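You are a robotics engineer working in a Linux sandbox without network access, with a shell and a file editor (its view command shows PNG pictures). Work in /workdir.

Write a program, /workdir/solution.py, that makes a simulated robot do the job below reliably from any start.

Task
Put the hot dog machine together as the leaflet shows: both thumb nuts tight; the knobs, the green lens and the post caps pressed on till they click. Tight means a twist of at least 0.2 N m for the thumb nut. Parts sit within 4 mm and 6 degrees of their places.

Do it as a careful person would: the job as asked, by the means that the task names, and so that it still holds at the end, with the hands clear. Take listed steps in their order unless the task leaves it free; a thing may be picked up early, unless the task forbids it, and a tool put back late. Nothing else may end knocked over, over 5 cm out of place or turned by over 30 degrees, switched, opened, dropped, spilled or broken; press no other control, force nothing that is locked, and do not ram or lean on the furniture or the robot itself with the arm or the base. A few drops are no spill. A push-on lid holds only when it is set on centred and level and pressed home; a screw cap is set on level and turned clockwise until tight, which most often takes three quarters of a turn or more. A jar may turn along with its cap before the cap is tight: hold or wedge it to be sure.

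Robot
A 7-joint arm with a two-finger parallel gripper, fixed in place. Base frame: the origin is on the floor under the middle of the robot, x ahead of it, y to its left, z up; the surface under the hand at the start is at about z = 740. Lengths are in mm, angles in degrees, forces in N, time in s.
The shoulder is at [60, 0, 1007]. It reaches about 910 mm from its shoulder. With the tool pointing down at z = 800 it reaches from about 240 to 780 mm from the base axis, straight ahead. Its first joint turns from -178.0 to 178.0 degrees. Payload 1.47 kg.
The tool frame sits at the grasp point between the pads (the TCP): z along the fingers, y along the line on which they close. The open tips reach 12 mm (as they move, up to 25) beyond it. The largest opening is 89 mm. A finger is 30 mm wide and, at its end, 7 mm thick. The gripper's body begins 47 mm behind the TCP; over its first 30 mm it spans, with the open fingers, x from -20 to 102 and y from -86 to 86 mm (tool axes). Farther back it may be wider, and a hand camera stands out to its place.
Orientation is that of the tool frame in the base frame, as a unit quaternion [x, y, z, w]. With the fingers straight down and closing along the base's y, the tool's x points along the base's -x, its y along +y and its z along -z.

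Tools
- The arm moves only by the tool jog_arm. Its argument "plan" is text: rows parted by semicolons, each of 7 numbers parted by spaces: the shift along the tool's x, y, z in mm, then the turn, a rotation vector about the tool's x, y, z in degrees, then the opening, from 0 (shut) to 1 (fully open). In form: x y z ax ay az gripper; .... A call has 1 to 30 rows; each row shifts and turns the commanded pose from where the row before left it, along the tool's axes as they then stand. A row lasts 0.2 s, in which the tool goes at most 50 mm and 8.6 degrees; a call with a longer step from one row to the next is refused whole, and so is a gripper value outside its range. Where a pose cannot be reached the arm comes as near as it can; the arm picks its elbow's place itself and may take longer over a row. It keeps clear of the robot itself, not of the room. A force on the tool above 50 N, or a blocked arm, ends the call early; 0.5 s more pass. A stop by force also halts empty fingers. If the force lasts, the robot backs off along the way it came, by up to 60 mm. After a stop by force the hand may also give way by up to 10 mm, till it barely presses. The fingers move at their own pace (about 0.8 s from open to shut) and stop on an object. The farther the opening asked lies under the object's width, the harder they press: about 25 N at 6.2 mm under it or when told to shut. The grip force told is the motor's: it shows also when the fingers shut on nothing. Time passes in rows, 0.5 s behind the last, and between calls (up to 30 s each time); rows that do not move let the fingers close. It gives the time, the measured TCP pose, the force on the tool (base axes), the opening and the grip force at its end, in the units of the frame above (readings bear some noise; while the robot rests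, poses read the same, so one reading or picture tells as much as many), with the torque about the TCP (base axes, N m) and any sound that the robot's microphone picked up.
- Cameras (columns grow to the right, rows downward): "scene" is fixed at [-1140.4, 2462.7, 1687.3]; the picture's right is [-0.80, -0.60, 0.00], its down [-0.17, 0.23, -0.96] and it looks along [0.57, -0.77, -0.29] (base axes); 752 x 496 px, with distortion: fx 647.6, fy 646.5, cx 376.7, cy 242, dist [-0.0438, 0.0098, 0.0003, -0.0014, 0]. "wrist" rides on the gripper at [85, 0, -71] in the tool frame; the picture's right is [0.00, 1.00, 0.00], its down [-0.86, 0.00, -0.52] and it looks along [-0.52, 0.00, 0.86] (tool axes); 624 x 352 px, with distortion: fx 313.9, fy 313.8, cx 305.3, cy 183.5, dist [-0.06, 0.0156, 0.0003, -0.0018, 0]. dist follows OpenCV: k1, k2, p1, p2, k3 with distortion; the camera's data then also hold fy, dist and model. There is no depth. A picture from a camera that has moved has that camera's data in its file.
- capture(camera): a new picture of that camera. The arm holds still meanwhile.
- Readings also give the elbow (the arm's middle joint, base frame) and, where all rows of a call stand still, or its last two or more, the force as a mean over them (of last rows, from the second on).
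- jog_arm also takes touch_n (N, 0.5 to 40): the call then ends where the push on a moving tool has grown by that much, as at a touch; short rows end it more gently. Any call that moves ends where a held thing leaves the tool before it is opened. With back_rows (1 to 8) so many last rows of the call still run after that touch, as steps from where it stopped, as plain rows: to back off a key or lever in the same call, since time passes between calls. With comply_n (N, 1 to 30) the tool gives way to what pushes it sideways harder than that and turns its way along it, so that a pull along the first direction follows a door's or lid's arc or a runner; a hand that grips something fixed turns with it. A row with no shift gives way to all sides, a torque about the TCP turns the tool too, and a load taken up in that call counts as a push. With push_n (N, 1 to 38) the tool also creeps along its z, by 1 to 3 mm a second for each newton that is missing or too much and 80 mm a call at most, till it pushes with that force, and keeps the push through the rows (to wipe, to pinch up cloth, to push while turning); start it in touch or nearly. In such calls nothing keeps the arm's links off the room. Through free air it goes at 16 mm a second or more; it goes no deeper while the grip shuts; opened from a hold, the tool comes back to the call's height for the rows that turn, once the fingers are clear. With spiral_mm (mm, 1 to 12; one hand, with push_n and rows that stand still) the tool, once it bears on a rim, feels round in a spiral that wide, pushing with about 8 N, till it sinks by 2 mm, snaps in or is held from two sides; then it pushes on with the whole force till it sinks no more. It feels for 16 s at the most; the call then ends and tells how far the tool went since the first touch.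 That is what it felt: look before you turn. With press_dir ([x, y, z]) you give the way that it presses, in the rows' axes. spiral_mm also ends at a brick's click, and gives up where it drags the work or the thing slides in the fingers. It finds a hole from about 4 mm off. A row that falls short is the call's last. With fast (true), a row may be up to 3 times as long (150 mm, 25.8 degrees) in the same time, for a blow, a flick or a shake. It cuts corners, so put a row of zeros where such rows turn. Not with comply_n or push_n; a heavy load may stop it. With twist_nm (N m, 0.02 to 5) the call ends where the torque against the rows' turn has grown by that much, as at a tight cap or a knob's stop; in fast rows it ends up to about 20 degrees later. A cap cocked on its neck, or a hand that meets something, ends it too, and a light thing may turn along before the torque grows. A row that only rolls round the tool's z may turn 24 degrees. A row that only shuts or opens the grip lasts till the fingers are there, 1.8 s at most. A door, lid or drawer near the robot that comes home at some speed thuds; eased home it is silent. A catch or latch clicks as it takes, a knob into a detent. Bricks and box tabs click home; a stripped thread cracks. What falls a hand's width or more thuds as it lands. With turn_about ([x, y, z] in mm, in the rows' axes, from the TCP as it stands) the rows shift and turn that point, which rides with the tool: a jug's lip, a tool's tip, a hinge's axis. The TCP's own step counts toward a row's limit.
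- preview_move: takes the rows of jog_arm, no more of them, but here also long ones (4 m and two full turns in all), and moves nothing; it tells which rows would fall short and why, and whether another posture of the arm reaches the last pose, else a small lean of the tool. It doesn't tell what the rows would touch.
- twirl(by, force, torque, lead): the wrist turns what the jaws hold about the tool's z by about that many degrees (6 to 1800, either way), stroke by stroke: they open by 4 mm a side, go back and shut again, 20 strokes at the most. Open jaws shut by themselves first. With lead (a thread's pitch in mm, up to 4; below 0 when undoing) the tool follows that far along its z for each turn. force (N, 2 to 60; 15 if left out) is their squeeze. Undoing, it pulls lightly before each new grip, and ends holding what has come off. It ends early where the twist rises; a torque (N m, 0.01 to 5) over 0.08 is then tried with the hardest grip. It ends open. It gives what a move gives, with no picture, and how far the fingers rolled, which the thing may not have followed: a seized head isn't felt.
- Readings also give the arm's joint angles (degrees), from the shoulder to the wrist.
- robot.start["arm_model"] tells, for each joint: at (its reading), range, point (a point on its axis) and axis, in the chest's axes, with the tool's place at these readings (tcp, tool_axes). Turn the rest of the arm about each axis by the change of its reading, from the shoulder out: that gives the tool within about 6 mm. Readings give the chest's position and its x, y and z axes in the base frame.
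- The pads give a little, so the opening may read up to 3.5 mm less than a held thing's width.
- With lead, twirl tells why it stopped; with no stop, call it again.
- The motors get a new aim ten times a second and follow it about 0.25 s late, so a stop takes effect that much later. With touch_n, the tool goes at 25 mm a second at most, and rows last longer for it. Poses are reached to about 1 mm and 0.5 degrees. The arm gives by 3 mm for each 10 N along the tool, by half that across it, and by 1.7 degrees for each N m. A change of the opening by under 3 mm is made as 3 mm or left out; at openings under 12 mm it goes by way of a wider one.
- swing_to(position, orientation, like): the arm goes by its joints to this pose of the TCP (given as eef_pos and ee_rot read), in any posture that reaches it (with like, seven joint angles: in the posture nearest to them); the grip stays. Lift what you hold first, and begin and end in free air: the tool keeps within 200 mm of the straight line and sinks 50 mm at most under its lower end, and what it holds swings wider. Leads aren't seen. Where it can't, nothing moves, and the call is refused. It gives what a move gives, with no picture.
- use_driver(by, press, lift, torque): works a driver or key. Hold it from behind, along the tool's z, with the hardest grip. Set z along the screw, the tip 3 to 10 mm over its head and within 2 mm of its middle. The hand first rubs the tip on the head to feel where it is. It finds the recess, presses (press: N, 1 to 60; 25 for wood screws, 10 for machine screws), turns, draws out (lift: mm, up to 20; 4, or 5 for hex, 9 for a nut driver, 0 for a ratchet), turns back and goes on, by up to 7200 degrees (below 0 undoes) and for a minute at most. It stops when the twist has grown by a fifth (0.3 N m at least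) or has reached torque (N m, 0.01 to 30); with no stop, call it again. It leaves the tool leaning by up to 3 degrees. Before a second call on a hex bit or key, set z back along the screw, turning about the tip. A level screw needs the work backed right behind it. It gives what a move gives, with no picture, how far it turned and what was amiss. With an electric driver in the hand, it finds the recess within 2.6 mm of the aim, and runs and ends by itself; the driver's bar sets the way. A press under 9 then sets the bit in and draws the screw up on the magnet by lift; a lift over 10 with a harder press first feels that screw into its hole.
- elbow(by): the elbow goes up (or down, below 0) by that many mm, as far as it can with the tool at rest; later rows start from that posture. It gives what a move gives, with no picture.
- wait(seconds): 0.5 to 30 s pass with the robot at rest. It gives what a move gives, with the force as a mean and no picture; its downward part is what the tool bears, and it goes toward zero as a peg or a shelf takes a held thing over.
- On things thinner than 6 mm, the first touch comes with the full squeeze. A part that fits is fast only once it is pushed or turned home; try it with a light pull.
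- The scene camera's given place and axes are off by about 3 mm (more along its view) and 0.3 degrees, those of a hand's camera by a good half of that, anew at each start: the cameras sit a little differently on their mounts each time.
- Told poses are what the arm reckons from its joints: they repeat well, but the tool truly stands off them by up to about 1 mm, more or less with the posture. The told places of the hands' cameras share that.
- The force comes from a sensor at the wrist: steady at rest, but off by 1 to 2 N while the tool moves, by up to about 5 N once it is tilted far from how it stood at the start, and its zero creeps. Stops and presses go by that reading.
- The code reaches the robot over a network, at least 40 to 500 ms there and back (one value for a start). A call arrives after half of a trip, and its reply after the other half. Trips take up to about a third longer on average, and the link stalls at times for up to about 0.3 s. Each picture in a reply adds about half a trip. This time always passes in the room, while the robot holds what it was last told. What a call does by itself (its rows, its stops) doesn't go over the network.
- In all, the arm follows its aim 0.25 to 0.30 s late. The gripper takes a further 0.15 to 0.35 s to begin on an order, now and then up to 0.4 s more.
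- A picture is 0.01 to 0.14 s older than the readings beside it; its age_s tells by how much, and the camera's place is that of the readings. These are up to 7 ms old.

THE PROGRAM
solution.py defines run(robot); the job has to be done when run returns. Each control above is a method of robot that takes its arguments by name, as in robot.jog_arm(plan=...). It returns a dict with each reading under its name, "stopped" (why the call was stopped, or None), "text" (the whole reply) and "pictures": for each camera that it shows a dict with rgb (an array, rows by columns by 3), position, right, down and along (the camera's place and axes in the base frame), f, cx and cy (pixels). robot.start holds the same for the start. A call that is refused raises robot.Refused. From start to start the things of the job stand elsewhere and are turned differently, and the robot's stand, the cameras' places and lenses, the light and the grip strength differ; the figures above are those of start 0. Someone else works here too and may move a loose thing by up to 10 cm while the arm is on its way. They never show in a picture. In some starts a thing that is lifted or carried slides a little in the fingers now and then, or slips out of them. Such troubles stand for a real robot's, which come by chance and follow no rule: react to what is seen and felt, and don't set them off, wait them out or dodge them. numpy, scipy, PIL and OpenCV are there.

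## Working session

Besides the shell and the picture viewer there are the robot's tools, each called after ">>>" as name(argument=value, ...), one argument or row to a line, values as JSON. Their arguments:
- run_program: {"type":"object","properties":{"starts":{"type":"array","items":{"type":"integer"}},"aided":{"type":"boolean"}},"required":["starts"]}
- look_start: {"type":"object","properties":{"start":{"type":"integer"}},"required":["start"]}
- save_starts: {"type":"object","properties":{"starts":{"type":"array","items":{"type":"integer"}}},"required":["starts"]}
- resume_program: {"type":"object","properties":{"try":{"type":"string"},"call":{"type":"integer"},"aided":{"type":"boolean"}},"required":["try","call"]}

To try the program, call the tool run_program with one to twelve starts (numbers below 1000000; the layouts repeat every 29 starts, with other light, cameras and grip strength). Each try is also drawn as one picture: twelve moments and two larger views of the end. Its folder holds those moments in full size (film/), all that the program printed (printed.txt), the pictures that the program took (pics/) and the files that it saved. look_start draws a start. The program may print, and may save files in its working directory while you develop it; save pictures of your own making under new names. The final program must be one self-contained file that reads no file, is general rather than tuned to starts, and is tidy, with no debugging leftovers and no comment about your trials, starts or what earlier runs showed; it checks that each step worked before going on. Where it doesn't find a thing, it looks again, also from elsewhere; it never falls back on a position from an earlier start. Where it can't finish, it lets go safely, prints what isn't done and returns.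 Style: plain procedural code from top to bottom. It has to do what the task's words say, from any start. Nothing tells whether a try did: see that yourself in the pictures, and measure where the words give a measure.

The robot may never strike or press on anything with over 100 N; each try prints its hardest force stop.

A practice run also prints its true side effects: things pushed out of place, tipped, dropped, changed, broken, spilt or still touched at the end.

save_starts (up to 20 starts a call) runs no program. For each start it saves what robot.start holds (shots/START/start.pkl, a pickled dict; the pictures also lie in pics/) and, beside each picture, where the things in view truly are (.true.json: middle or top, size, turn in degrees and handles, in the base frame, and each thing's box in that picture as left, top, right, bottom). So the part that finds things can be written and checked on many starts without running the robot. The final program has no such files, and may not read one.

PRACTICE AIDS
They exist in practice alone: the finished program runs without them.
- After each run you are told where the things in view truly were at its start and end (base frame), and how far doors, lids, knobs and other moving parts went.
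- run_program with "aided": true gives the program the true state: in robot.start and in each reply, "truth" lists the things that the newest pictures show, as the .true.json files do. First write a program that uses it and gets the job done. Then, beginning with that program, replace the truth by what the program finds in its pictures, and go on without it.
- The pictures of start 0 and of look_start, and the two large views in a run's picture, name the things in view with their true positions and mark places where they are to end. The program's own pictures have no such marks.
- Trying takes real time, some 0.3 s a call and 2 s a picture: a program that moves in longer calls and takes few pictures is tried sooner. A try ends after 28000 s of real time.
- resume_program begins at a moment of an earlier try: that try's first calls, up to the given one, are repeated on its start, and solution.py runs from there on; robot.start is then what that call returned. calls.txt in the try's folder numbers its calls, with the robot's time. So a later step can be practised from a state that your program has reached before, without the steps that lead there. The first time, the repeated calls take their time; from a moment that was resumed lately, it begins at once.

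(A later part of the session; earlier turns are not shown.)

>>> run_program(
  starts=[310,311,312,313,314,315,316,317,318,319,320,321],
)

```text
start 310: the program ran to its end; ended at 1667 s after 557 calls; force stops 0; side effects: none; picture: runs/055_start310/film.png
truly, at the start (base frame, mm): hot dog machine middle [343.0, -37.0, 800.0], turned -89.0 degrees; grease tray middle [357.0, -333.0, 753.0], turned -175.0 degrees; steel roller middle [385.0, 357.0, 764.0], turned 0.0 degrees; steel roller middle [364.0, 535.0, 752.0], turned -171.0 degrees; steel roller middle [385.0, 271.0, 764.0], turned 0.0 degrees; steel roller middle [385.0, 225.0, 764.0], turned 0.0 degrees; steel roller middle [385.0, 181.0, 764.0], turned 0.0 degrees; bearing strip middle [362.0, 435.0, 754.0], turned 86.0 degrees; bearing cover middle [330.0, -463.0, 751.0], turned -90.0 degrees; guard post middle [581.0, 108.0, 823.0], turned 89.0 degrees; bearing strip middle [335.0, 470.0, 754.0], turned -90.0 degrees; bearing cover middle [345.0, -619.0, 751.0], turned -10.0 degrees; guard post middle [572.0, -266.0, 823.0], turned -91.0 degrees; guard pane middle [579.0, -79.0, 804.0], turned -91.0 degrees; thumb nut middle [515.0, -523.0, 747.0], turned -168.0 degrees; heat knob middle [756.0, -424.0, 750.0], turned 42.0 degrees
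truly, at the end (base frame, mm): hot dog machine middle [343.0, -37.0, 800.0], turned -89.0 degrees; grease tray middle [377.0, -37.0, 803.0], turned -89.0 degrees; steel roller middle [338.0, -36.0, 835.0], turned -89.0 degrees; steel roller middle [302.0, -37.0, 835.0], turned 91.0 degrees; steel roller middle [374.0, -36.0, 835.0], turned -89.0 degrees; steel roller middle [410.0, -35.0, 835.0], turned -89.0 degrees; steel roller middle [446.0, -34.0, 835.0], turned -89.0 degrees; bearing strip middle [372.0, 99.0, 829.0], turned 91.0 degrees; bearing cover middle [378.0, -180.0, 836.0], turned -89.0 degrees; guard post middle [260.0, 109.0, 870.0], turned 91.0 degrees; bearing strip middle [378.0, -172.0, 829.0], turned -89.0 degrees; bearing cover middle [374.0, 107.0, 836.0], turned 91.0 degrees; guard post middle [266.0, -187.0, 870.0], turned -89.0 degrees; guard pane middle [263.0, -38.0, 877.0], turned -89.0 degrees; thumb nut middle [379.0, -188.0, 855.0], turned -173.0 degrees; heat knob middle [239.0, -99.0, 807.0], turned 133.0 degrees
Trouble: the fingers met something beside the tray
The hot dog machine is put together.

start 311: the program ran to its end; ended at 1774 s after 569 calls; force stops 0; side effects: none; picture: runs/055_start311/film.png
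truly, at the start (base frame, mm): hot dog machine middle [410.0, -47.0, 800.0], turned -92.0 degrees; grease tray middle [405.0, -330.0, 753.0], turned 0.0 degrees; steel roller middle [395.0, 351.0, 764.0], turned 5.0 degrees; steel roller middle [399.0, 309.0, 764.0], turned 5.0 degrees; steel roller middle [402.0, 265.0, 764.0], turned 5.0 degrees; steel roller middle [406.0, 219.0, 764.0], turned 5.0 degrees; steel roller middle [410.0, 176.0, 764.0], turned 5.0 degrees; bearing strip middle [396.0, 423.0, 754.0], turned -89.0 degrees; bearing cover middle [407.0, -655.0, 751.0], turned 76.0 degrees; guard post middle [606.0, 160.0, 823.0], turned 89.0 degrees; bearing strip middle [422.0, 545.0, 754.0], turned -86.0 degrees; bearing cover middle [362.0, -467.0, 751.0], turned 89.0 degrees; guard post middle [600.0, -214.0, 823.0], turned -91.0 degrees; guard pane middle [606.0, -27.0, 804.0], turned -91.0 degrees; thumb nut middle [527.0, -503.0, 747.0], turned 5.0 degrees; heat knob middle [616.0, -489.0, 750.0], turned 13.0 degrees
truly, at the end (base frame, mm): hot dog machine middle [410.0, -47.0, 800.0], turned -92.0 degrees; grease tray middle [443.0, -48.0, 803.0], turned -92.0 degrees; steel roller middle [477.0, -48.0, 835.0], turned -92.0 degrees; steel roller middle [442.0, -47.0, 835.0], turned -92.0 degrees; steel roller middle [405.0, -46.0, 835.0], turned -92.0 degrees; steel roller middle [369.0, -45.0, 835.0], turned -92.0 degrees; steel roller middle [514.0, -49.0, 835.0], turned -92.0 degrees; bearing cover middle [439.0, -191.0, 836.0], turned -92.0 degrees; guard post middle [334.0, 104.0, 870.0], turned 88.0 degrees; bearing strip middle [437.0, -183.0, 829.0], turned -92.0 degrees; bearing cover middle [448.0, 96.0, 836.0], turned 88.0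 degrees; guard post middle [325.0, -192.0, 870.0], turned -92.0 degrees; guard pane middle [329.0, -43.0, 877.0], turned -92.0 degrees; thumb nut middle [447.0, 103.0, 855.0], turned 43.0 degrees; heat knob middle [303.0, -103.0, 807.0], turned -109.0 degrees; post cap middle [334.0, 104.0, 945.0], turned -98.0 degrees
Trouble: the cover is not where it was
Trouble: the cover is not where it was
The hot dog machine is put together.

start 312: the program ran to its end; ended at 1464 s after 544 calls; force stops 0; side effects: none; picture: runs/055_start312/film.png
truly, at the start (base frame, mm): hot dog machine middle [339.0, 44.0, 800.0], turned -92.0 degrees; grease tray middle [411.0, -229.0, 753.0], turned 2.0 degrees; steel roller middle [319.0, 466.0, 764.0], turned 2.0 degrees; steel roller middle [320.0, 424.0, 764.0], turned 2.0 degrees; steel roller middle [321.0, 380.0, 764.0], turned 2.0 degrees; steel roller middle [323.0, 334.0, 764.0], turned 2.0 degrees; steel roller middle [324.0, 290.0, 764.0], turned 2.0 degrees; bearing strip middle [330.0, 558.0, 754.0], turned -77.0 degrees; bearing cover middle [321.0, -362.0, 751.0], turned -91.0 degrees; guard post middle [544.0, 313.0, 823.0], turned 90.0 degrees; bearing strip middle [344.0, 651.0, 754.0], turned 92.0 degrees; bearing cover middle [576.0, -514.0, 751.0], turned 95.0 degrees; guard post middle [546.0, -61.0, 823.0], turned -90.0 degrees; guard pane middle [548.0, 126.0, 804.0], turned -90.0 degrees; heat knob middle [704.0, -372.0, 750.0], turned -38.0 degrees; heat knob middle [594.0, -186.0, 750.0], turned 71.0 degrees
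truly, at the end (base frame, mm): hot dog machine middle [339.0, 44.0, 800.0], turned -92.0 degrees; grease tray middle [373.0, 43.0, 803.0], turned 88.0 degrees; steel roller middle [443.0, 40.0, 835.0], turned 88.0 degrees; steel roller middle [407.0, 42.0, 835.0], turned 88.0 degrees; steel roller middle [371.0, 43.0, 835.0], turned 88.0 degrees; steel roller middle [335.0, 44.0, 835.0], turned 88.0 degrees; steel roller middle [299.0, 44.0, 835.0], turned 88.0 degrees; bearing strip middle [375.0, 179.0, 829.0], turned -92.0 degrees; bearing cover middle [376.0, 186.0, 836.0], turned 88.0 degrees; guard post middle [263.0, 194.0, 870.0], turned 88.0 degrees; bearing cover middle [369.0, -100.0, 836.0], turned -91.0 degrees; guard post middle [255.0, -102.0, 870.0], turned -92.0 degrees; guard pane middle [259.0, 46.0, 877.0], turned -92.0 degrees; heat knob middle [232.0, -13.0, 807.0], turned -172.0 degrees; post cap middle [255.0, -102.0, 945.0], turned -127.0 degrees; thumb nut middle [376.0, 194.0, 855.0], turned -18.0 degrees
The hot dog machine is put together.

start 313: the program ran to its end; ended at 1841 s after 605 calls; force stops 0; side effects: none; picture: runs/055_start313/film.png
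truly, at the start (base frame, mm): hot dog machine middle [375.0, 194.0, 800.0], turned -92.0 degrees; grease tray middle [355.0, -80.0, 753.0], turned 0.0 degrees; steel roller middle [386.0, 612.0, 764.0], turned -1.0 degrees; steel roller middle [385.0, 570.0, 764.0], turned -1.0 degrees; steel roller middle [465.0, 524.0, 763.0], turned -2.0 degrees; steel roller middle [383.0, 480.0, 764.0], turned -1.0 degrees; steel roller middle [382.0, 436.0, 764.0], turned -1.0 degrees; bearing strip middle [383.0, 693.0, 754.0], turned -92.0 degrees; bearing cover middle [706.0, -224.0, 751.0], turned -121.0 degrees; guard post middle [585.0, 330.0, 823.0], turned 85.0 degrees; bearing strip middle [310.0, 766.0, 754.0], turned 117.0 degrees; bearing cover middle [341.0, -353.0, 751.0], turned 64.0 degrees; guard post middle [554.0, -43.0, 823.0], turned -95.0 degrees; guard pane middle [572.0, 144.0, 804.0], turned -95.0 degrees; thumb nut middle [551.0, -214.0, 747.0], turned -68.0 degrees; heat knob middle [679.0, 5.0, 750.0], turned -68.0 degrees
truly, at the end (base frame, mm): hot dog machine middle [375.0, 194.0, 800.0], turned -92.0 degrees; grease tray middle [408.0, 193.0, 803.0], turned 88.0 degrees; steel roller middle [407.0, 193.0, 835.0], turned 88.0 degrees; steel roller middle [444.0, 190.0, 835.0], turned 88.0 degrees; steel roller middle [479.0, 190.0, 835.0], turned 88.0 degrees; steel roller middle [371.0, 195.0, 835.0], turned 88.0 degrees; steel roller middle [335.0, 195.0, 835.0], turned 88.0 degrees; bearing strip middle [401.0, 57.0, 829.0], turned 87.0 degrees; bearing cover middle [403.0, 49.0, 836.0], turned -93.0 degrees; guard post middle [301.0, 345.0, 870.0], turned 87.0 degrees; bearing cover middle [415.0, 337.0, 836.0], turned 88.0 degrees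; guard post middle [288.0, 49.0, 870.0], turned -93.0 degrees; guard pane middle [295.0, 198.0, 877.0], turned -92.0 degrees; thumb nut middle [401.0, 42.0, 855.0], turned -49.0 degrees; heat knob middle [273.0, 258.0, 807.0], turned -12.0 degrees; post cap middle [301.0, 345.0, 945.0], turned -128.0 degrees
Trouble: the strip is not where it was
Trouble: the roller is not where it was
The hot dog machine is put together.

start 314: the program ran to its end; ended at 1839 s after 586 calls; force stops 0; side effects: none; picture: runs/055_start314/film.png
truly, at the start (base frame, mm): hot dog machine middle [368.0, 196.0, 800.0], turned -96.0 degrees; grease tray middle [340.0, -87.0, 753.0], turned -4.0 degrees; steel roller middle [344.0, 604.0, 764.0], turned 3.0 degrees; steel roller middle [346.0, 562.0, 764.0], turned 3.0 degrees; steel roller middle [348.0, 518.0, 764.0], turned 3.0 degrees; steel roller middle [351.0, 472.0, 764.0], turned 3.0 degrees; steel roller middle [353.0, 428.0, 764.0], turned 3.0 degrees; bearing strip middle [395.0, 765.0, 754.0], turned -94.0 degrees; bearing cover middle [330.0, -213.0, 751.0], turned -90.0 degrees; guard post middle [592.0, 407.0, 823.0], turned 86.0 degrees; bearing strip middle [462.0, 696.0, 754.0], turned -72.0 degrees; bearing cover middle [271.0, -380.0, 751.0], turned -23.0 degrees; guard post middle [564.0, 34.0, 823.0], turned -94.0 degrees; guard pane middle [581.0, 221.0, 804.0], turned -94.0 degrees; thumb nut middle [510.0, -128.0, 747.0], turned -156.0 degrees; heat knob middle [399.0, -407.0, 750.0], turned 11.0 degrees
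truly, at the end (base frame, mm): hot dog machine middle [368.0, 196.0, 800.0], turned -96.0 degrees; grease tray middle [402.0, 193.0, 803.0], turned 84.0 degrees; steel roller middle [436.0, 189.0, 835.0], turned 84.0 degrees; steel roller middle [399.0, 192.0, 835.0], turned 84.0 degrees; steel roller middle [364.0, 197.0, 835.0], turned 84.0 degrees; steel roller middle [329.0, 200.0, 835.0], turned 84.0 degrees; steel roller middle [472.0, 185.0, 835.0], turned 84.0 degrees; bearing strip middle [387.0, 58.0, 829.0], turned -96.0 degrees; bearing cover middle [415.0, 337.0, 836.0], turned 84.0 degrees; guard post middle [303.0, 351.0, 870.0], turned 84.0 degrees; bearing cover middle [388.0, 50.0, 836.0], turned -96.0 degrees; guard post middle [274.0, 56.0, 870.0], turned -96.0 degrees; guard pane middle [288.0, 204.0, 877.0], turned -96.0 degrees; thumb nut middle [415.0, 343.0, 855.0], turned -121.0 degrees; heat knob middle [257.0, 146.0, 807.0], turned 95.0 degrees; post cap middle [303.0, 351.0, 945.0], turned -30.0 degrees
Trouble: the cover is not where it was
The hot dog machine is put together.

start 315: the program ran to its end; ended at 1593 s after 533 calls; force stops 0; side effects: none; picture: runs/055_start315/film.png
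truly, at the start (base frame, mm): hot dog machine middle [410.0, 44.0, 800.0], turned -88.0 degrees; grease tray middle [444.0, -229.0, 753.0], turned -1.0 degrees; steel roller middle [436.0, 445.0, 764.0], turned -7.0 degrees; steel roller middle [431.0, 404.0, 764.0], turned -7.0 degrees; steel roller middle [425.0, 360.0, 764.0], turned -7.0 degrees; steel roller middle [419.0, 314.0, 764.0], turned -7.0 degrees; steel roller middle [413.0, 271.0, 764.0], turned -7.0 degrees; bearing strip middle [464.0, 527.0, 754.0], turned -89.0 degrees; bearing cover middle [453.0, -374.0, 751.0], turned -83.0 degrees; guard post middle [619.0, 248.0, 823.0], turned 91.0 degrees; bearing strip middle [391.0, 645.0, 754.0], turned -51.0 degrees; bearing cover middle [368.0, -533.0, 751.0], turned 21.0 degrees; guard post middle [626.0, -126.0, 823.0], turned -89.0 degrees; guard pane middle [625.0, 61.0, 804.0], turned -89.0 degrees; heat knob middle [727.0, 38.0, 750.0], turned 123.0 degrees; post cap middle [632.0, -276.0, 748.0], turned -77.0 degrees
truly, at the end (base frame, mm): hot dog machine middle [410.0, 44.0, 800.0], turned -88.0 degrees; grease tray middle [442.0, 45.0, 803.0], turned 92.0 degrees; steel roller middle [478.0, 47.0, 835.0], turned 92.0 degrees; steel roller middle [442.0, 45.0, 835.0], turned 92.0 degrees; steel roller middle [406.0, 44.0, 835.0], turned 92.0 degrees; steel roller middle [370.0, 43.0, 835.0], turned 92.0 degrees; steel roller middle [514.0, 47.0, 835.0], turned 92.0 degrees; bearing strip middle [438.0, 181.0, 829.0], turned -88.0 degrees; bearing cover middle [448.0, -98.0, 836.0], turned -88.0 degrees; guard post middle [325.0, 190.0, 870.0], turned 92.0 degrees; bearing strip middle [447.0, -90.0, 829.0], turned 92.0 degrees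; bearing cover middle [438.0, 189.0, 836.0], turned 92.0 degrees; guard post middle [335.0, -106.0, 870.0], turned -88.0 degrees; guard pane middle [330.0, 41.0, 877.0], turned -88.0 degrees; heat knob middle [303.0, 101.0, 807.0], turned 140.0 degrees; post cap middle [325.0, 190.0, 945.0], turned -15.0 degrees
The hot dog machine is put together.

start 316: the program ran to its end; ended at 1526 s after 544 calls; force stops 0; side effects: none; picture: runs/055_start316/film.png
truly, at the start (base frame, mm): hot dog machine middle [390.0, -8.0, 800.0], turned -93.0 degrees; grease tray middle [442.0, -280.0, 753.0], turned 0.0 degrees; steel roller middle [443.0, 399.0, 764.0], turned -14.0 degrees; steel roller middle [432.0, 359.0, 764.0], turned -14.0 degrees; steel roller middle [421.0, 316.0, 764.0], turned -14.0 degrees; steel roller middle [410.0, 271.0, 764.0], turned -14.0 degrees; steel roller middle [399.0, 229.0, 764.0], turned -14.0 degrees; bearing strip middle [371.0, 603.0, 754.0], turned 95.0 degrees; bearing cover middle [317.0, -474.0, 751.0], turned -172.0 degrees; guard post middle [605.0, 187.0, 823.0], turned 90.0 degrees; bearing strip middle [342.0, 545.0, 754.0], turned 93.0 degrees; bearing cover middle [525.0, -562.0, 751.0], turned -82.0 degrees; guard post middle [605.0, -187.0, 823.0], turned -90.0 degrees; guard pane middle [607.0, 0.0, 804.0], turned -90.0 degrees; thumb nut middle [627.0, -240.0, 747.0], turned -61.0 degrees; heat knob middle [711.0, -231.0, 750.0], turned -148.0 degrees
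truly, at the end (base frame, mm): hot dog machine middle [390.0, -8.0, 800.0], turned -93.0 degrees; grease tray middle [423.0, -10.0, 803.0], turned 87.0 degrees; steel roller middle [493.0, -12.0, 835.0], turned 87.0 degrees; steel roller middle [457.0, -11.0, 835.0], turned 87.0 degrees; steel roller middle [422.0, -9.0, 835.0], turned 87.0 degrees; steel roller middle [349.0, -5.0, 835.0], turned 87.0 degrees; steel roller middle [385.0, -8.0, 835.0], turned 87.0 degrees; bearing strip middle [428.0, 126.0, 829.0], turned 87.0 degrees; bearing cover middle [429.0, 134.0, 836.0], turned 87.0 degrees; guard post middle [316.0, 143.0, 870.0], turned 87.0 degrees; bearing cover middle [415.0, -153.0, 836.0], turned -93.0 degrees; guard post middle [302.0, -152.0, 870.0], turned -93.0 degrees; guard pane middle [309.0, -5.0, 877.0], turned -93.0 degrees; thumb nut middle [415.0, -161.0, 855.0], turned -70.0 degrees; heat knob middle [281.0, -63.0, 807.0], turned -151.0 degrees; post cap middle [316.0, 143.0, 945.0], turned 4.0 degrees
Trouble: the fingers met something beside the cover
The hot dog machine is put together.

start 317: the program ran to its end; ended at 1569 s after 533 calls; force stops 0; side effects: none; picture: runs/055_start317/film.png
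truly, at the start (base frame, mm): hot dog machine middle [393.0, 108.0, 800.0], turned -86.0 degrees; grease tray middle [418.0, -181.0, 753.0], turned 1.0 degrees; steel roller middle [440.0, 584.0, 752.0], turned -178.0 degrees; steel roller middle [354.0, 492.0, 764.0], turned -1.0 degrees; steel roller middle [353.0, 448.0, 764.0], turned -1.0 degrees; steel roller middle [352.0, 402.0, 764.0], turned -1.0 degrees; steel roller middle [351.0, 358.0, 764.0], turned -1.0 degrees; bearing strip middle [377.0, 681.0, 754.0], turned -84.0 degrees; bearing cover middle [445.0, -303.0, 751.0], turned -90.0 degrees; guard post middle [604.0, 314.0, 823.0], turned 86.0 degrees; bearing strip middle [398.0, 627.0, 754.0], turned -84.0 degrees; bearing cover middle [418.0, -460.0, 751.0], turned 76.0 degrees; guard post middle [574.0, -59.0, 823.0], turned -94.0 degrees; guard pane middle [592.0, 127.0, 804.0], turned -94.0 degrees; thumb nut middle [609.0, -238.0, 747.0], turned 31.0 degrees; heat knob middle [671.0, 8.0, 750.0], turned -27.0 degrees
truly, at the end (base frame, mm): hot dog machine middle [393.0, 108.0, 800.0], turned -86.0 degrees; grease tray middle [426.0, 111.0, 803.0], turned 94.0 degrees; steel roller middle [496.0, 115.0, 835.0], turned -86.0 degrees; steel roller middle [389.0, 108.0, 835.0], turned 94.0 degrees; steel roller middle [353.0, 105.0, 835.0], turned 94.0 degrees; steel roller middle [461.0, 113.0, 835.0], turned 94.0 degrees; steel roller middle [425.0, 110.0, 835.0], turned 94.0 degrees; bearing cover middle [437.0, -33.0, 836.0], turned -86.0 degrees; guard post middle [302.0, 249.0, 870.0], turned 94.0 degrees; bearing strip middle [415.0, 246.0, 829.0], turned 94.0 degrees; bearing cover middle [415.0, 253.0, 836.0], turned 94.0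 degrees; guard post middle [324.0, -46.0, 870.0], turned -85.0 degrees; guard pane middle [314.0, 102.0, 877.0], turned -86.0 degrees; heat knob middle [284.0, 160.0, 807.0], turned 8.0 degrees; post cap middle [302.0, 249.0, 945.0], turned -14.0 degrees; thumb nut middle [414.0, 261.0, 855.0], turned -144.0 degrees
The hot dog machine is put together.

start 318: the program ran to its end; ended at 1452 s after 533 calls; force stops 0; side effects: none; picture: runs/055_start318/film.png
truly, at the start (base frame, mm): hot dog machine middle [346.0, 114.0, 800.0], turned -90.0 degrees; grease tray middle [337.0, -160.0, 753.0], turned 2.0 degrees; steel roller middle [364.0, 504.0, 764.0], turned 2.0 degrees; steel roller middle [365.0, 462.0, 764.0], turned 2.0 degrees; steel roller middle [366.0, 418.0, 764.0], turned 2.0 degrees; steel roller middle [368.0, 372.0, 764.0], turned 2.0 degrees; steel roller middle [369.0, 328.0, 764.0], turned 2.0 degrees; bearing strip middle [373.0, 592.0, 754.0], turned 104.0 degrees; bearing cover middle [379.0, -316.0, 751.0], turned -82.0 degrees; guard post middle [555.0, 300.0, 823.0], turned 94.0 degrees; bearing strip middle [585.0, 558.0, 754.0], turned 14.0 degrees; bearing cover middle [290.0, -461.0, 751.0], turned 43.0 degrees; guard post middle [583.0, -73.0, 823.0], turned -86.0 degrees; guard pane middle [572.0, 114.0, 804.0], turned -86.0 degrees; heat knob middle [613.0, -239.0, 750.0], turned 122.0 degrees; thumb nut middle [687.0, -235.0, 747.0], turned -170.0 degrees
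truly, at the end (base frame, mm): hot dog machine middle [346.0, 114.0, 800.0], turned -90.0 degrees; grease tray middle [379.0, 114.0, 803.0], turned 90.0 degrees; steel roller middle [414.0, 114.0, 835.0], turned 90.0 degrees; steel roller middle [378.0, 114.0, 835.0], turned 90.0 degrees; steel roller middle [342.0, 113.0, 835.0], turned 90.0 degrees; steel roller middle [306.0, 115.0, 835.0], turned 90.0 degrees; steel roller middle [450.0, 114.0, 835.0], turned 90.0 degrees; bearing strip middle [378.0, 250.0, 829.0], turned 90.0 degrees; bearing cover middle [380.0, -29.0, 836.0], turned -90.0 degrees; guard post middle [265.0, 262.0, 870.0], turned 90.0 degrees; bearing cover middle [379.0, 258.0, 836.0], turned 90.0 degrees; guard post middle [266.0, -34.0, 870.0], turned -90.0 degrees; guard pane middle [266.0, 114.0, 877.0], turned -90.0 degrees; thumb nut middle [378.0, 266.0, 855.0], turned -23.0 degrees; heat knob middle [241.0, 174.0, 807.0], turned -163.0 degrees; post cap middle [266.0, 263.0, 946.0], turned -138.0 degrees
The hot dog machine is put together.

start 319: the program ran to its end; ended at 1782 s after 607 calls; force stops 0; side effects: none; picture: runs/055_start319/film.png
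truly, at the start (base frame, mm): hot dog machine middle [375.0, 118.0, 800.0], turned -90.0 degrees; grease tray middle [410.0, -186.0, 753.0], turned -177.0 degrees; steel roller middle [368.0, 511.0, 764.0], turned -1.0 degrees; steel roller middle [366.0, 469.0, 764.0], turned -1.0 degrees; steel roller middle [365.0, 425.0, 764.0], turned -1.0 degrees; steel roller middle [364.0, 379.0, 764.0], turned -1.0 degrees; steel roller middle [363.0, 335.0, 764.0], turned -1.0 degrees; bearing strip middle [413.0, 700.0, 754.0], turned 80.0 degrees; bearing cover middle [404.0, -322.0, 751.0], turned -86.0 degrees; guard post middle [583.0, 334.0, 823.0], turned 96.0 degrees; bearing strip middle [349.0, 600.0, 754.0], turned 88.0 degrees; bearing cover middle [380.0, -388.0, 751.0], turned -90.0 degrees; guard post middle [624.0, -38.0, 823.0], turned -84.0 degrees; guard pane middle [606.0, 148.0, 804.0], turned -84.0 degrees; thumb nut middle [558.0, -469.0, 747.0], turned 118.0 degrees; heat knob middle [671.0, -139.0, 750.0], turned 147.0 degrees
truly, at the end (base frame, mm): hot dog machine middle [375.0, 118.0, 800.0], turned -90.0 degrees; grease tray middle [409.0, 118.0, 803.0], turned -90.0 degrees; steel roller middle [442.0, 118.0, 835.0], turned 90.0 degrees; steel roller middle [406.0, 118.0, 835.0], turned 90.0 degrees; steel roller middle [370.0, 118.0, 835.0], turned 90.0 degrees; steel roller middle [335.0, 117.0, 835.0], turned 90.0 degrees; steel roller middle [479.0, 117.0, 835.0], turned 90.0 degrees; bearing strip middle [407.0, -18.0, 829.0], turned 90.0 degrees; bearing cover middle [409.0, 262.0, 836.0], turned 90.0 degrees; guard post middle [295.0, 266.0, 870.0], turned 90.0 degrees; bearing strip middle [407.0, 253.0, 829.0], turned 90.0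 degrees; bearing cover middle [408.0, -26.0, 836.0], turned -90.0 degrees; guard post middle [294.0, -30.0, 870.0], turned -90.0 degrees; guard pane middle [295.0, 117.0, 877.0], turned -90.0 degrees; thumb nut middle [408.0, 269.0, 855.0], turned -172.0 degrees; heat knob middle [269.0, 58.0, 807.0], turned 177.0 degrees
Trouble: the arm was stopped on its way
The hot dog machine is put together.

start 320: the program ran to its end; ended at 1792 s after 609 calls; force stops 0; side effects: none; picture: runs/055_start320/film.png
truly, at the start (base frame, mm): hot dog machine middle [408.0, -46.0, 800.0], turned 94.0 degrees; grease tray middle [399.0, -339.0, 753.0], turned 1.0 degrees; steel roller middle [397.0, 368.0, 764.0], turned 1.0 degrees; steel roller middle [397.0, 326.0, 764.0], turned 1.0 degrees; steel roller middle [398.0, 282.0, 764.0], turned 1.0 degrees; steel roller middle [398.0, 236.0, 764.0], turned 1.0 degrees; steel roller middle [399.0, 192.0, 764.0], turned 1.0 degrees; bearing strip middle [350.0, 424.0, 754.0], turned -89.0 degrees; bearing cover middle [416.0, -474.0, 751.0], turned -88.0 degrees; guard post middle [591.0, 142.0, 823.0], turned 91.0 degrees; bearing strip middle [434.0, 519.0, 754.0], turned 132.0 degrees; bearing cover middle [376.0, -535.0, 751.0], turned -90.0 degrees; guard post middle [595.0, -232.0, 823.0], turned -89.0 degrees; guard pane middle [595.0, -45.0, 804.0], turned -89.0 degrees; thumb nut middle [556.0, -447.0, 747.0], turned 153.0 degrees; heat knob middle [695.0, -106.0, 750.0], turned 62.0 degrees
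truly, at the end (base frame, mm): hot dog machine middle [408.0, -46.0, 800.0], turned 94.0 degrees; grease tray middle [377.0, -49.0, 803.0], turned -86.0 degrees; steel roller middle [306.0, -55.0, 835.0], turned -86.0 degrees; steel roller middle [341.0, -52.0, 835.0], turned -86.0 degrees; steel roller middle [377.0, -49.0, 835.0], turned -86.0 degrees; steel roller middle [412.0, -46.0, 835.0], turned -86.0 degrees; steel roller middle [448.0, -43.0, 835.0], turned -86.0 degrees; bearing strip middle [366.0, 86.0, 829.0], turned -85.0 degrees; bearing cover middle [388.0, -192.0, 836.0], turned -85.0 degrees; guard post middle [477.0, 108.0, 870.0], turned 94.0 degrees; bearing strip middle [387.0, -184.0, 829.0], turned 95.0 degrees; bearing cover middle [364.0, 95.0, 836.0], turned 95.0 degrees; guard post middle [500.0, -187.0, 870.0], turned -86.0 degrees; guard pane middle [489.0, -39.0, 877.0], turned -86.0 degrees; thumb nut middle [388.0, -199.0, 855.0], turned 147.0 degrees; heat knob middle [509.0, 22.0, 807.0], turned 81.0 degrees
Trouble: the roller is not where it was
Trouble: the arm was stopped on its way
The hot dog machine is put together.

start 321: the program ran to its end; ended at 2099 s after 654 calls; force stops 0; side effects: none; picture: runs/055_start321/film.png
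truly, at the start (base frame, mm): hot dog machine middle [400.0, -52.0, 800.0], turned -94.0 degrees; grease tray middle [388.0, -334.0, 753.0], turned 177.0 degrees; steel roller middle [416.0, 349.0, 764.0], turned 0.0 degrees; steel roller middle [416.0, 307.0, 764.0], turned 0.0 degrees; steel roller middle [416.0, 263.0, 764.0], turned 0.0 degrees; steel roller middle [416.0, 217.0, 764.0], turned 0.0 degrees; steel roller middle [416.0, 173.0, 764.0], turned 0.0 degrees; bearing strip middle [325.0, 419.0, 754.0], turned -86.0 degrees; bearing cover middle [361.0, -482.0, 751.0], turned -105.0 degrees; guard post middle [609.0, 111.0, 823.0], turned 98.0 degrees; bearing strip middle [520.0, 489.0, 754.0], turned 157.0 degrees; bearing cover middle [345.0, -631.0, 751.0], turned 44.0 degrees; guard post middle [664.0, -259.0, 823.0], turned -82.0 degrees; guard pane middle [639.0, -73.0, 804.0], turned -82.0 degrees; thumb nut middle [566.0, -557.0, 747.0], turned 34.0 degrees; heat knob middle [590.0, -395.0, 750.0], turned 20.0 degrees
truly, at the end (base frame, mm): hot dog machine middle [400.0, -52.0, 800.0], turned -94.0 degrees; grease tray middle [433.0, -54.0, 803.0], turned 86.0 degrees; steel roller middle [468.0, -57.0, 835.0], turned -94.0 degrees; steel roller middle [431.0, -53.0, 835.0], turned -94.0 degrees; steel roller middle [396.0, -52.0, 835.0], turned -94.0 degrees; steel roller middle [360.0, -48.0, 835.0], turned -94.0 degrees; steel roller middle [503.0, -60.0, 835.0], turned -94.0 degrees; bearing strip middle [421.0, -189.0, 829.0], turned -95.0 degrees; bearing cover middle [421.0, -197.0, 836.0], turned -95.0 degrees; guard post middle [332.0, 102.0, 870.0], turned 86.0 degrees; bearing strip middle [442.0, 81.0, 829.0], turned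 86.0 degrees; bearing cover middle [444.0, 89.0, 836.0], turned 86.0 degrees; guard post middle [308.0, -193.0, 870.0], turned -94.0 degrees; guard pane middle [319.0, -45.0, 877.0], turned -94.0 degrees; thumb nut middle [421.0, -205.0, 855.0], turned -179.0 degrees; heat knob middle [300.0, 16.0, 807.0], turned 60.0 degrees
Trouble: the arm was stopped on its way
Trouble: the post did not go in
The hot dog machine is put together.
```

```bash
cd /workdir; ls runs/055_start310 runs/055_start310/film; python3 -c "
from PIL import Image
print(Image.open('runs/055_start310/film.png').size)"; sed -n 330,345p runs/055_start310/calls.txt; ls tmp/*.py | tr '\n' ' '
```

```text
runs/055_start310:
calls.txt
film
film.png
pics
printed.txt
solution.py

runs/055_start310/film:
00_0s.png
01_36s.png
02_108s.png
03_189s.png
04_270s.png
05_378s.png
06_544s.png
07_771s.png
08_1030s.png
09_1275s.png
10_1492s.png
11_1667s.png
(1280, 1000)
330 1149.2 s jog_arm
331 1150.2 s jog_arm
332 1164.5 s twirl
333 1166.1 s jog_arm
334 1168.7 s jog_arm
335 1170.2 s jog_arm
336 1171.8 s jog_arm
337 1172.9 s jog_arm
338 1176.0 s jog_arm
339 1177.2 s jog_arm
340 1188.3 s jog_arm
341 1190.3 s jog_arm
342 1190.6 s capture
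343 1192.6 s jog_arm
344 1195.1 s jog_arm
345 1197.3 s jog_arm
tmp/allplan.py tmp/drops.py tmp/elb.py tmp/final_055.py tmp/hand_extra.py tmp/j225.py tmp/m273.py tmp/m273b.py tmp/m273c.py tmp/m273d.py tmp/mall.py tmp/mast_extra.py tmp/p1.py tmp/panes.py tmp/pv.py tmp/q.py tmp/r273.py tmp/r273b.py tmp/r274.py tmp/res_extra.py tmp/rh.py tmp/skip_press.py tmp/stop_extra.py tmp/tray_extra.py tmp/x_nut.py 
```

View /workdir/runs/055_start321/film.png

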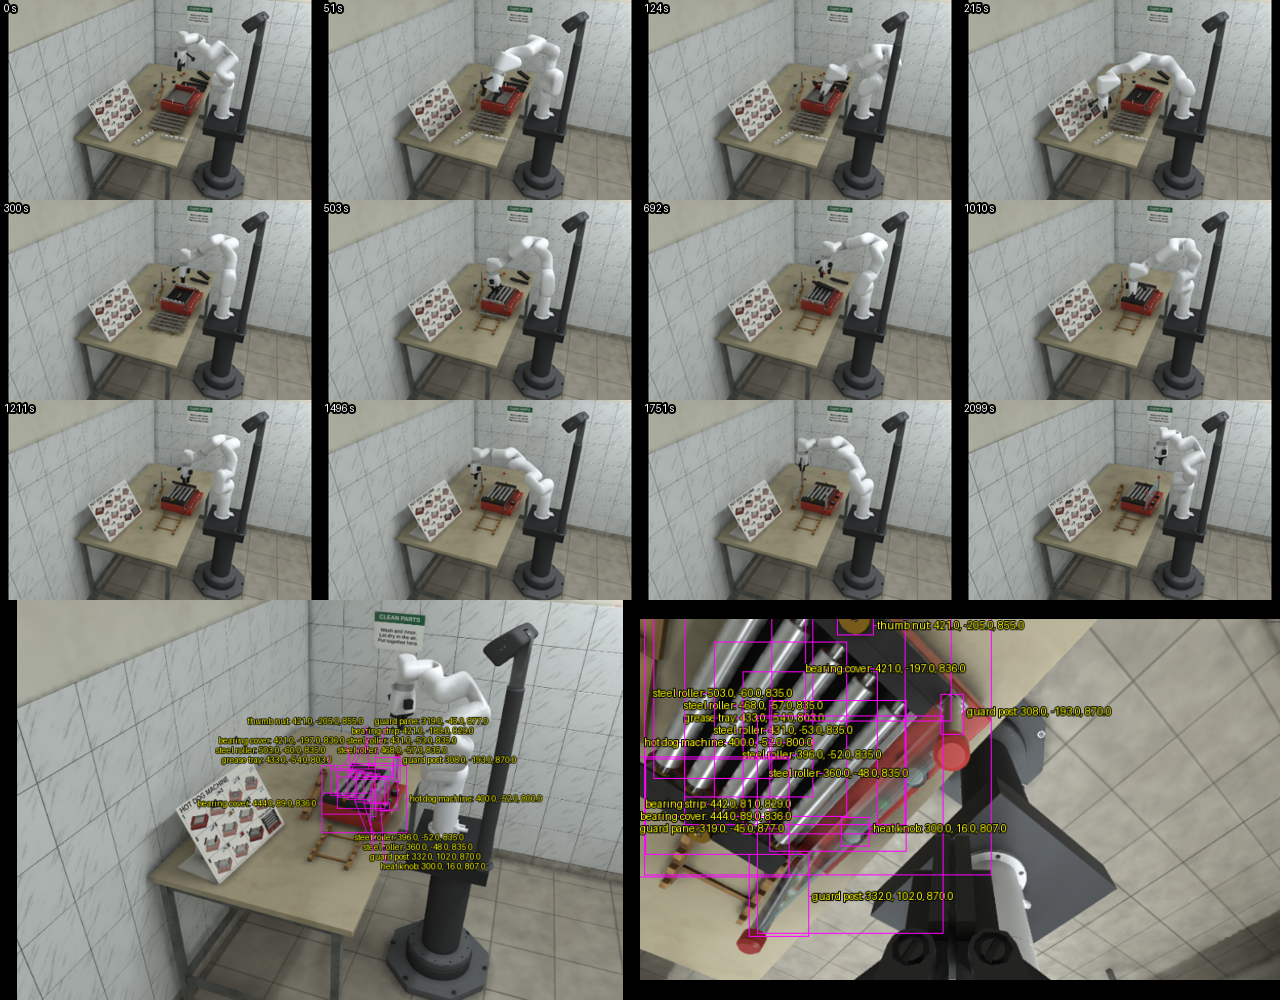

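```bash
cd /workdir; python3 - <<'E'
from PIL import Image, ImageDraw
import glob
rs=sorted(glob.glob('runs/055_start*'))
W,H=620,360
M=Image.new('RGB',(3*W,4*H));S=Image.new('RGB',(4*460,3*380))
for i,r in enumerate(rs):
    im=Image.open(r+'/film.png').convert('RGB').crop((640,620,1280,980)).resize((W,H))
    ImageDraw.Draw(im).text((4,4),r[-3:],fill=(255,255,255));M.paste(im,(i%3*W,i//3*H))
    f=Image.open(sorted(glob.glob(r+'/film/11_*'))[0]).convert('RGB');w,h=f.size
    f=f.crop((int(w*.28),int(h*.12),int(w*.78),int(h*.75))).resize((460,380),Image.LANCZOS)
    ImageDraw.Draw(f).text((4,4),r[-3:],fill=(255,255,0));S.paste(f,(i%4*460,i//4*380))
M.save('tmp/a.png');S.save('tmp/b.png')
E
for r in runs/055_start*; do echo $r $(grep -c twirl $r/calls.txt) $(tr '\n' '|' < $r/printed.txt | cut -c1-200); done
```

```text
runs/055_start310 8 Trouble: the fingers met something beside the tray|The hot dog machine is put together.|
runs/055_start311 8 Trouble: the cover is not where it was|Trouble: the cover is not where it was|The hot dog machine is put together.|
runs/055_start312 9 The hot dog machine is put together.|
runs/055_start313 8 Trouble: the strip is not where it was|Trouble: the roller is not where it was|The hot dog machine is put together.|
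runs/055_start314 9 Trouble: the cover is not where it was|The hot dog machine is put together.|
runs/055_start315 9 The hot dog machine is put together.|
runs/055_start316 8 Trouble: the fingers met something beside the cover|The hot dog machine is put together.|
runs/055_start317 9 The hot dog machine is put together.|
runs/055_start318 8 The hot dog machine is put together.|
runs/055_start319 10 Trouble: the arm was stopped on its way|The hot dog machine is put together.|
runs/055_start320 9 Trouble: the roller is not where it was|Trouble: the arm was stopped on its way|The hot dog machine is put together.|
runs/055_start321 8 Trouble: the arm was stopped on its way|Trouble: the post did not go in|The hot dog machine is put together.|
```

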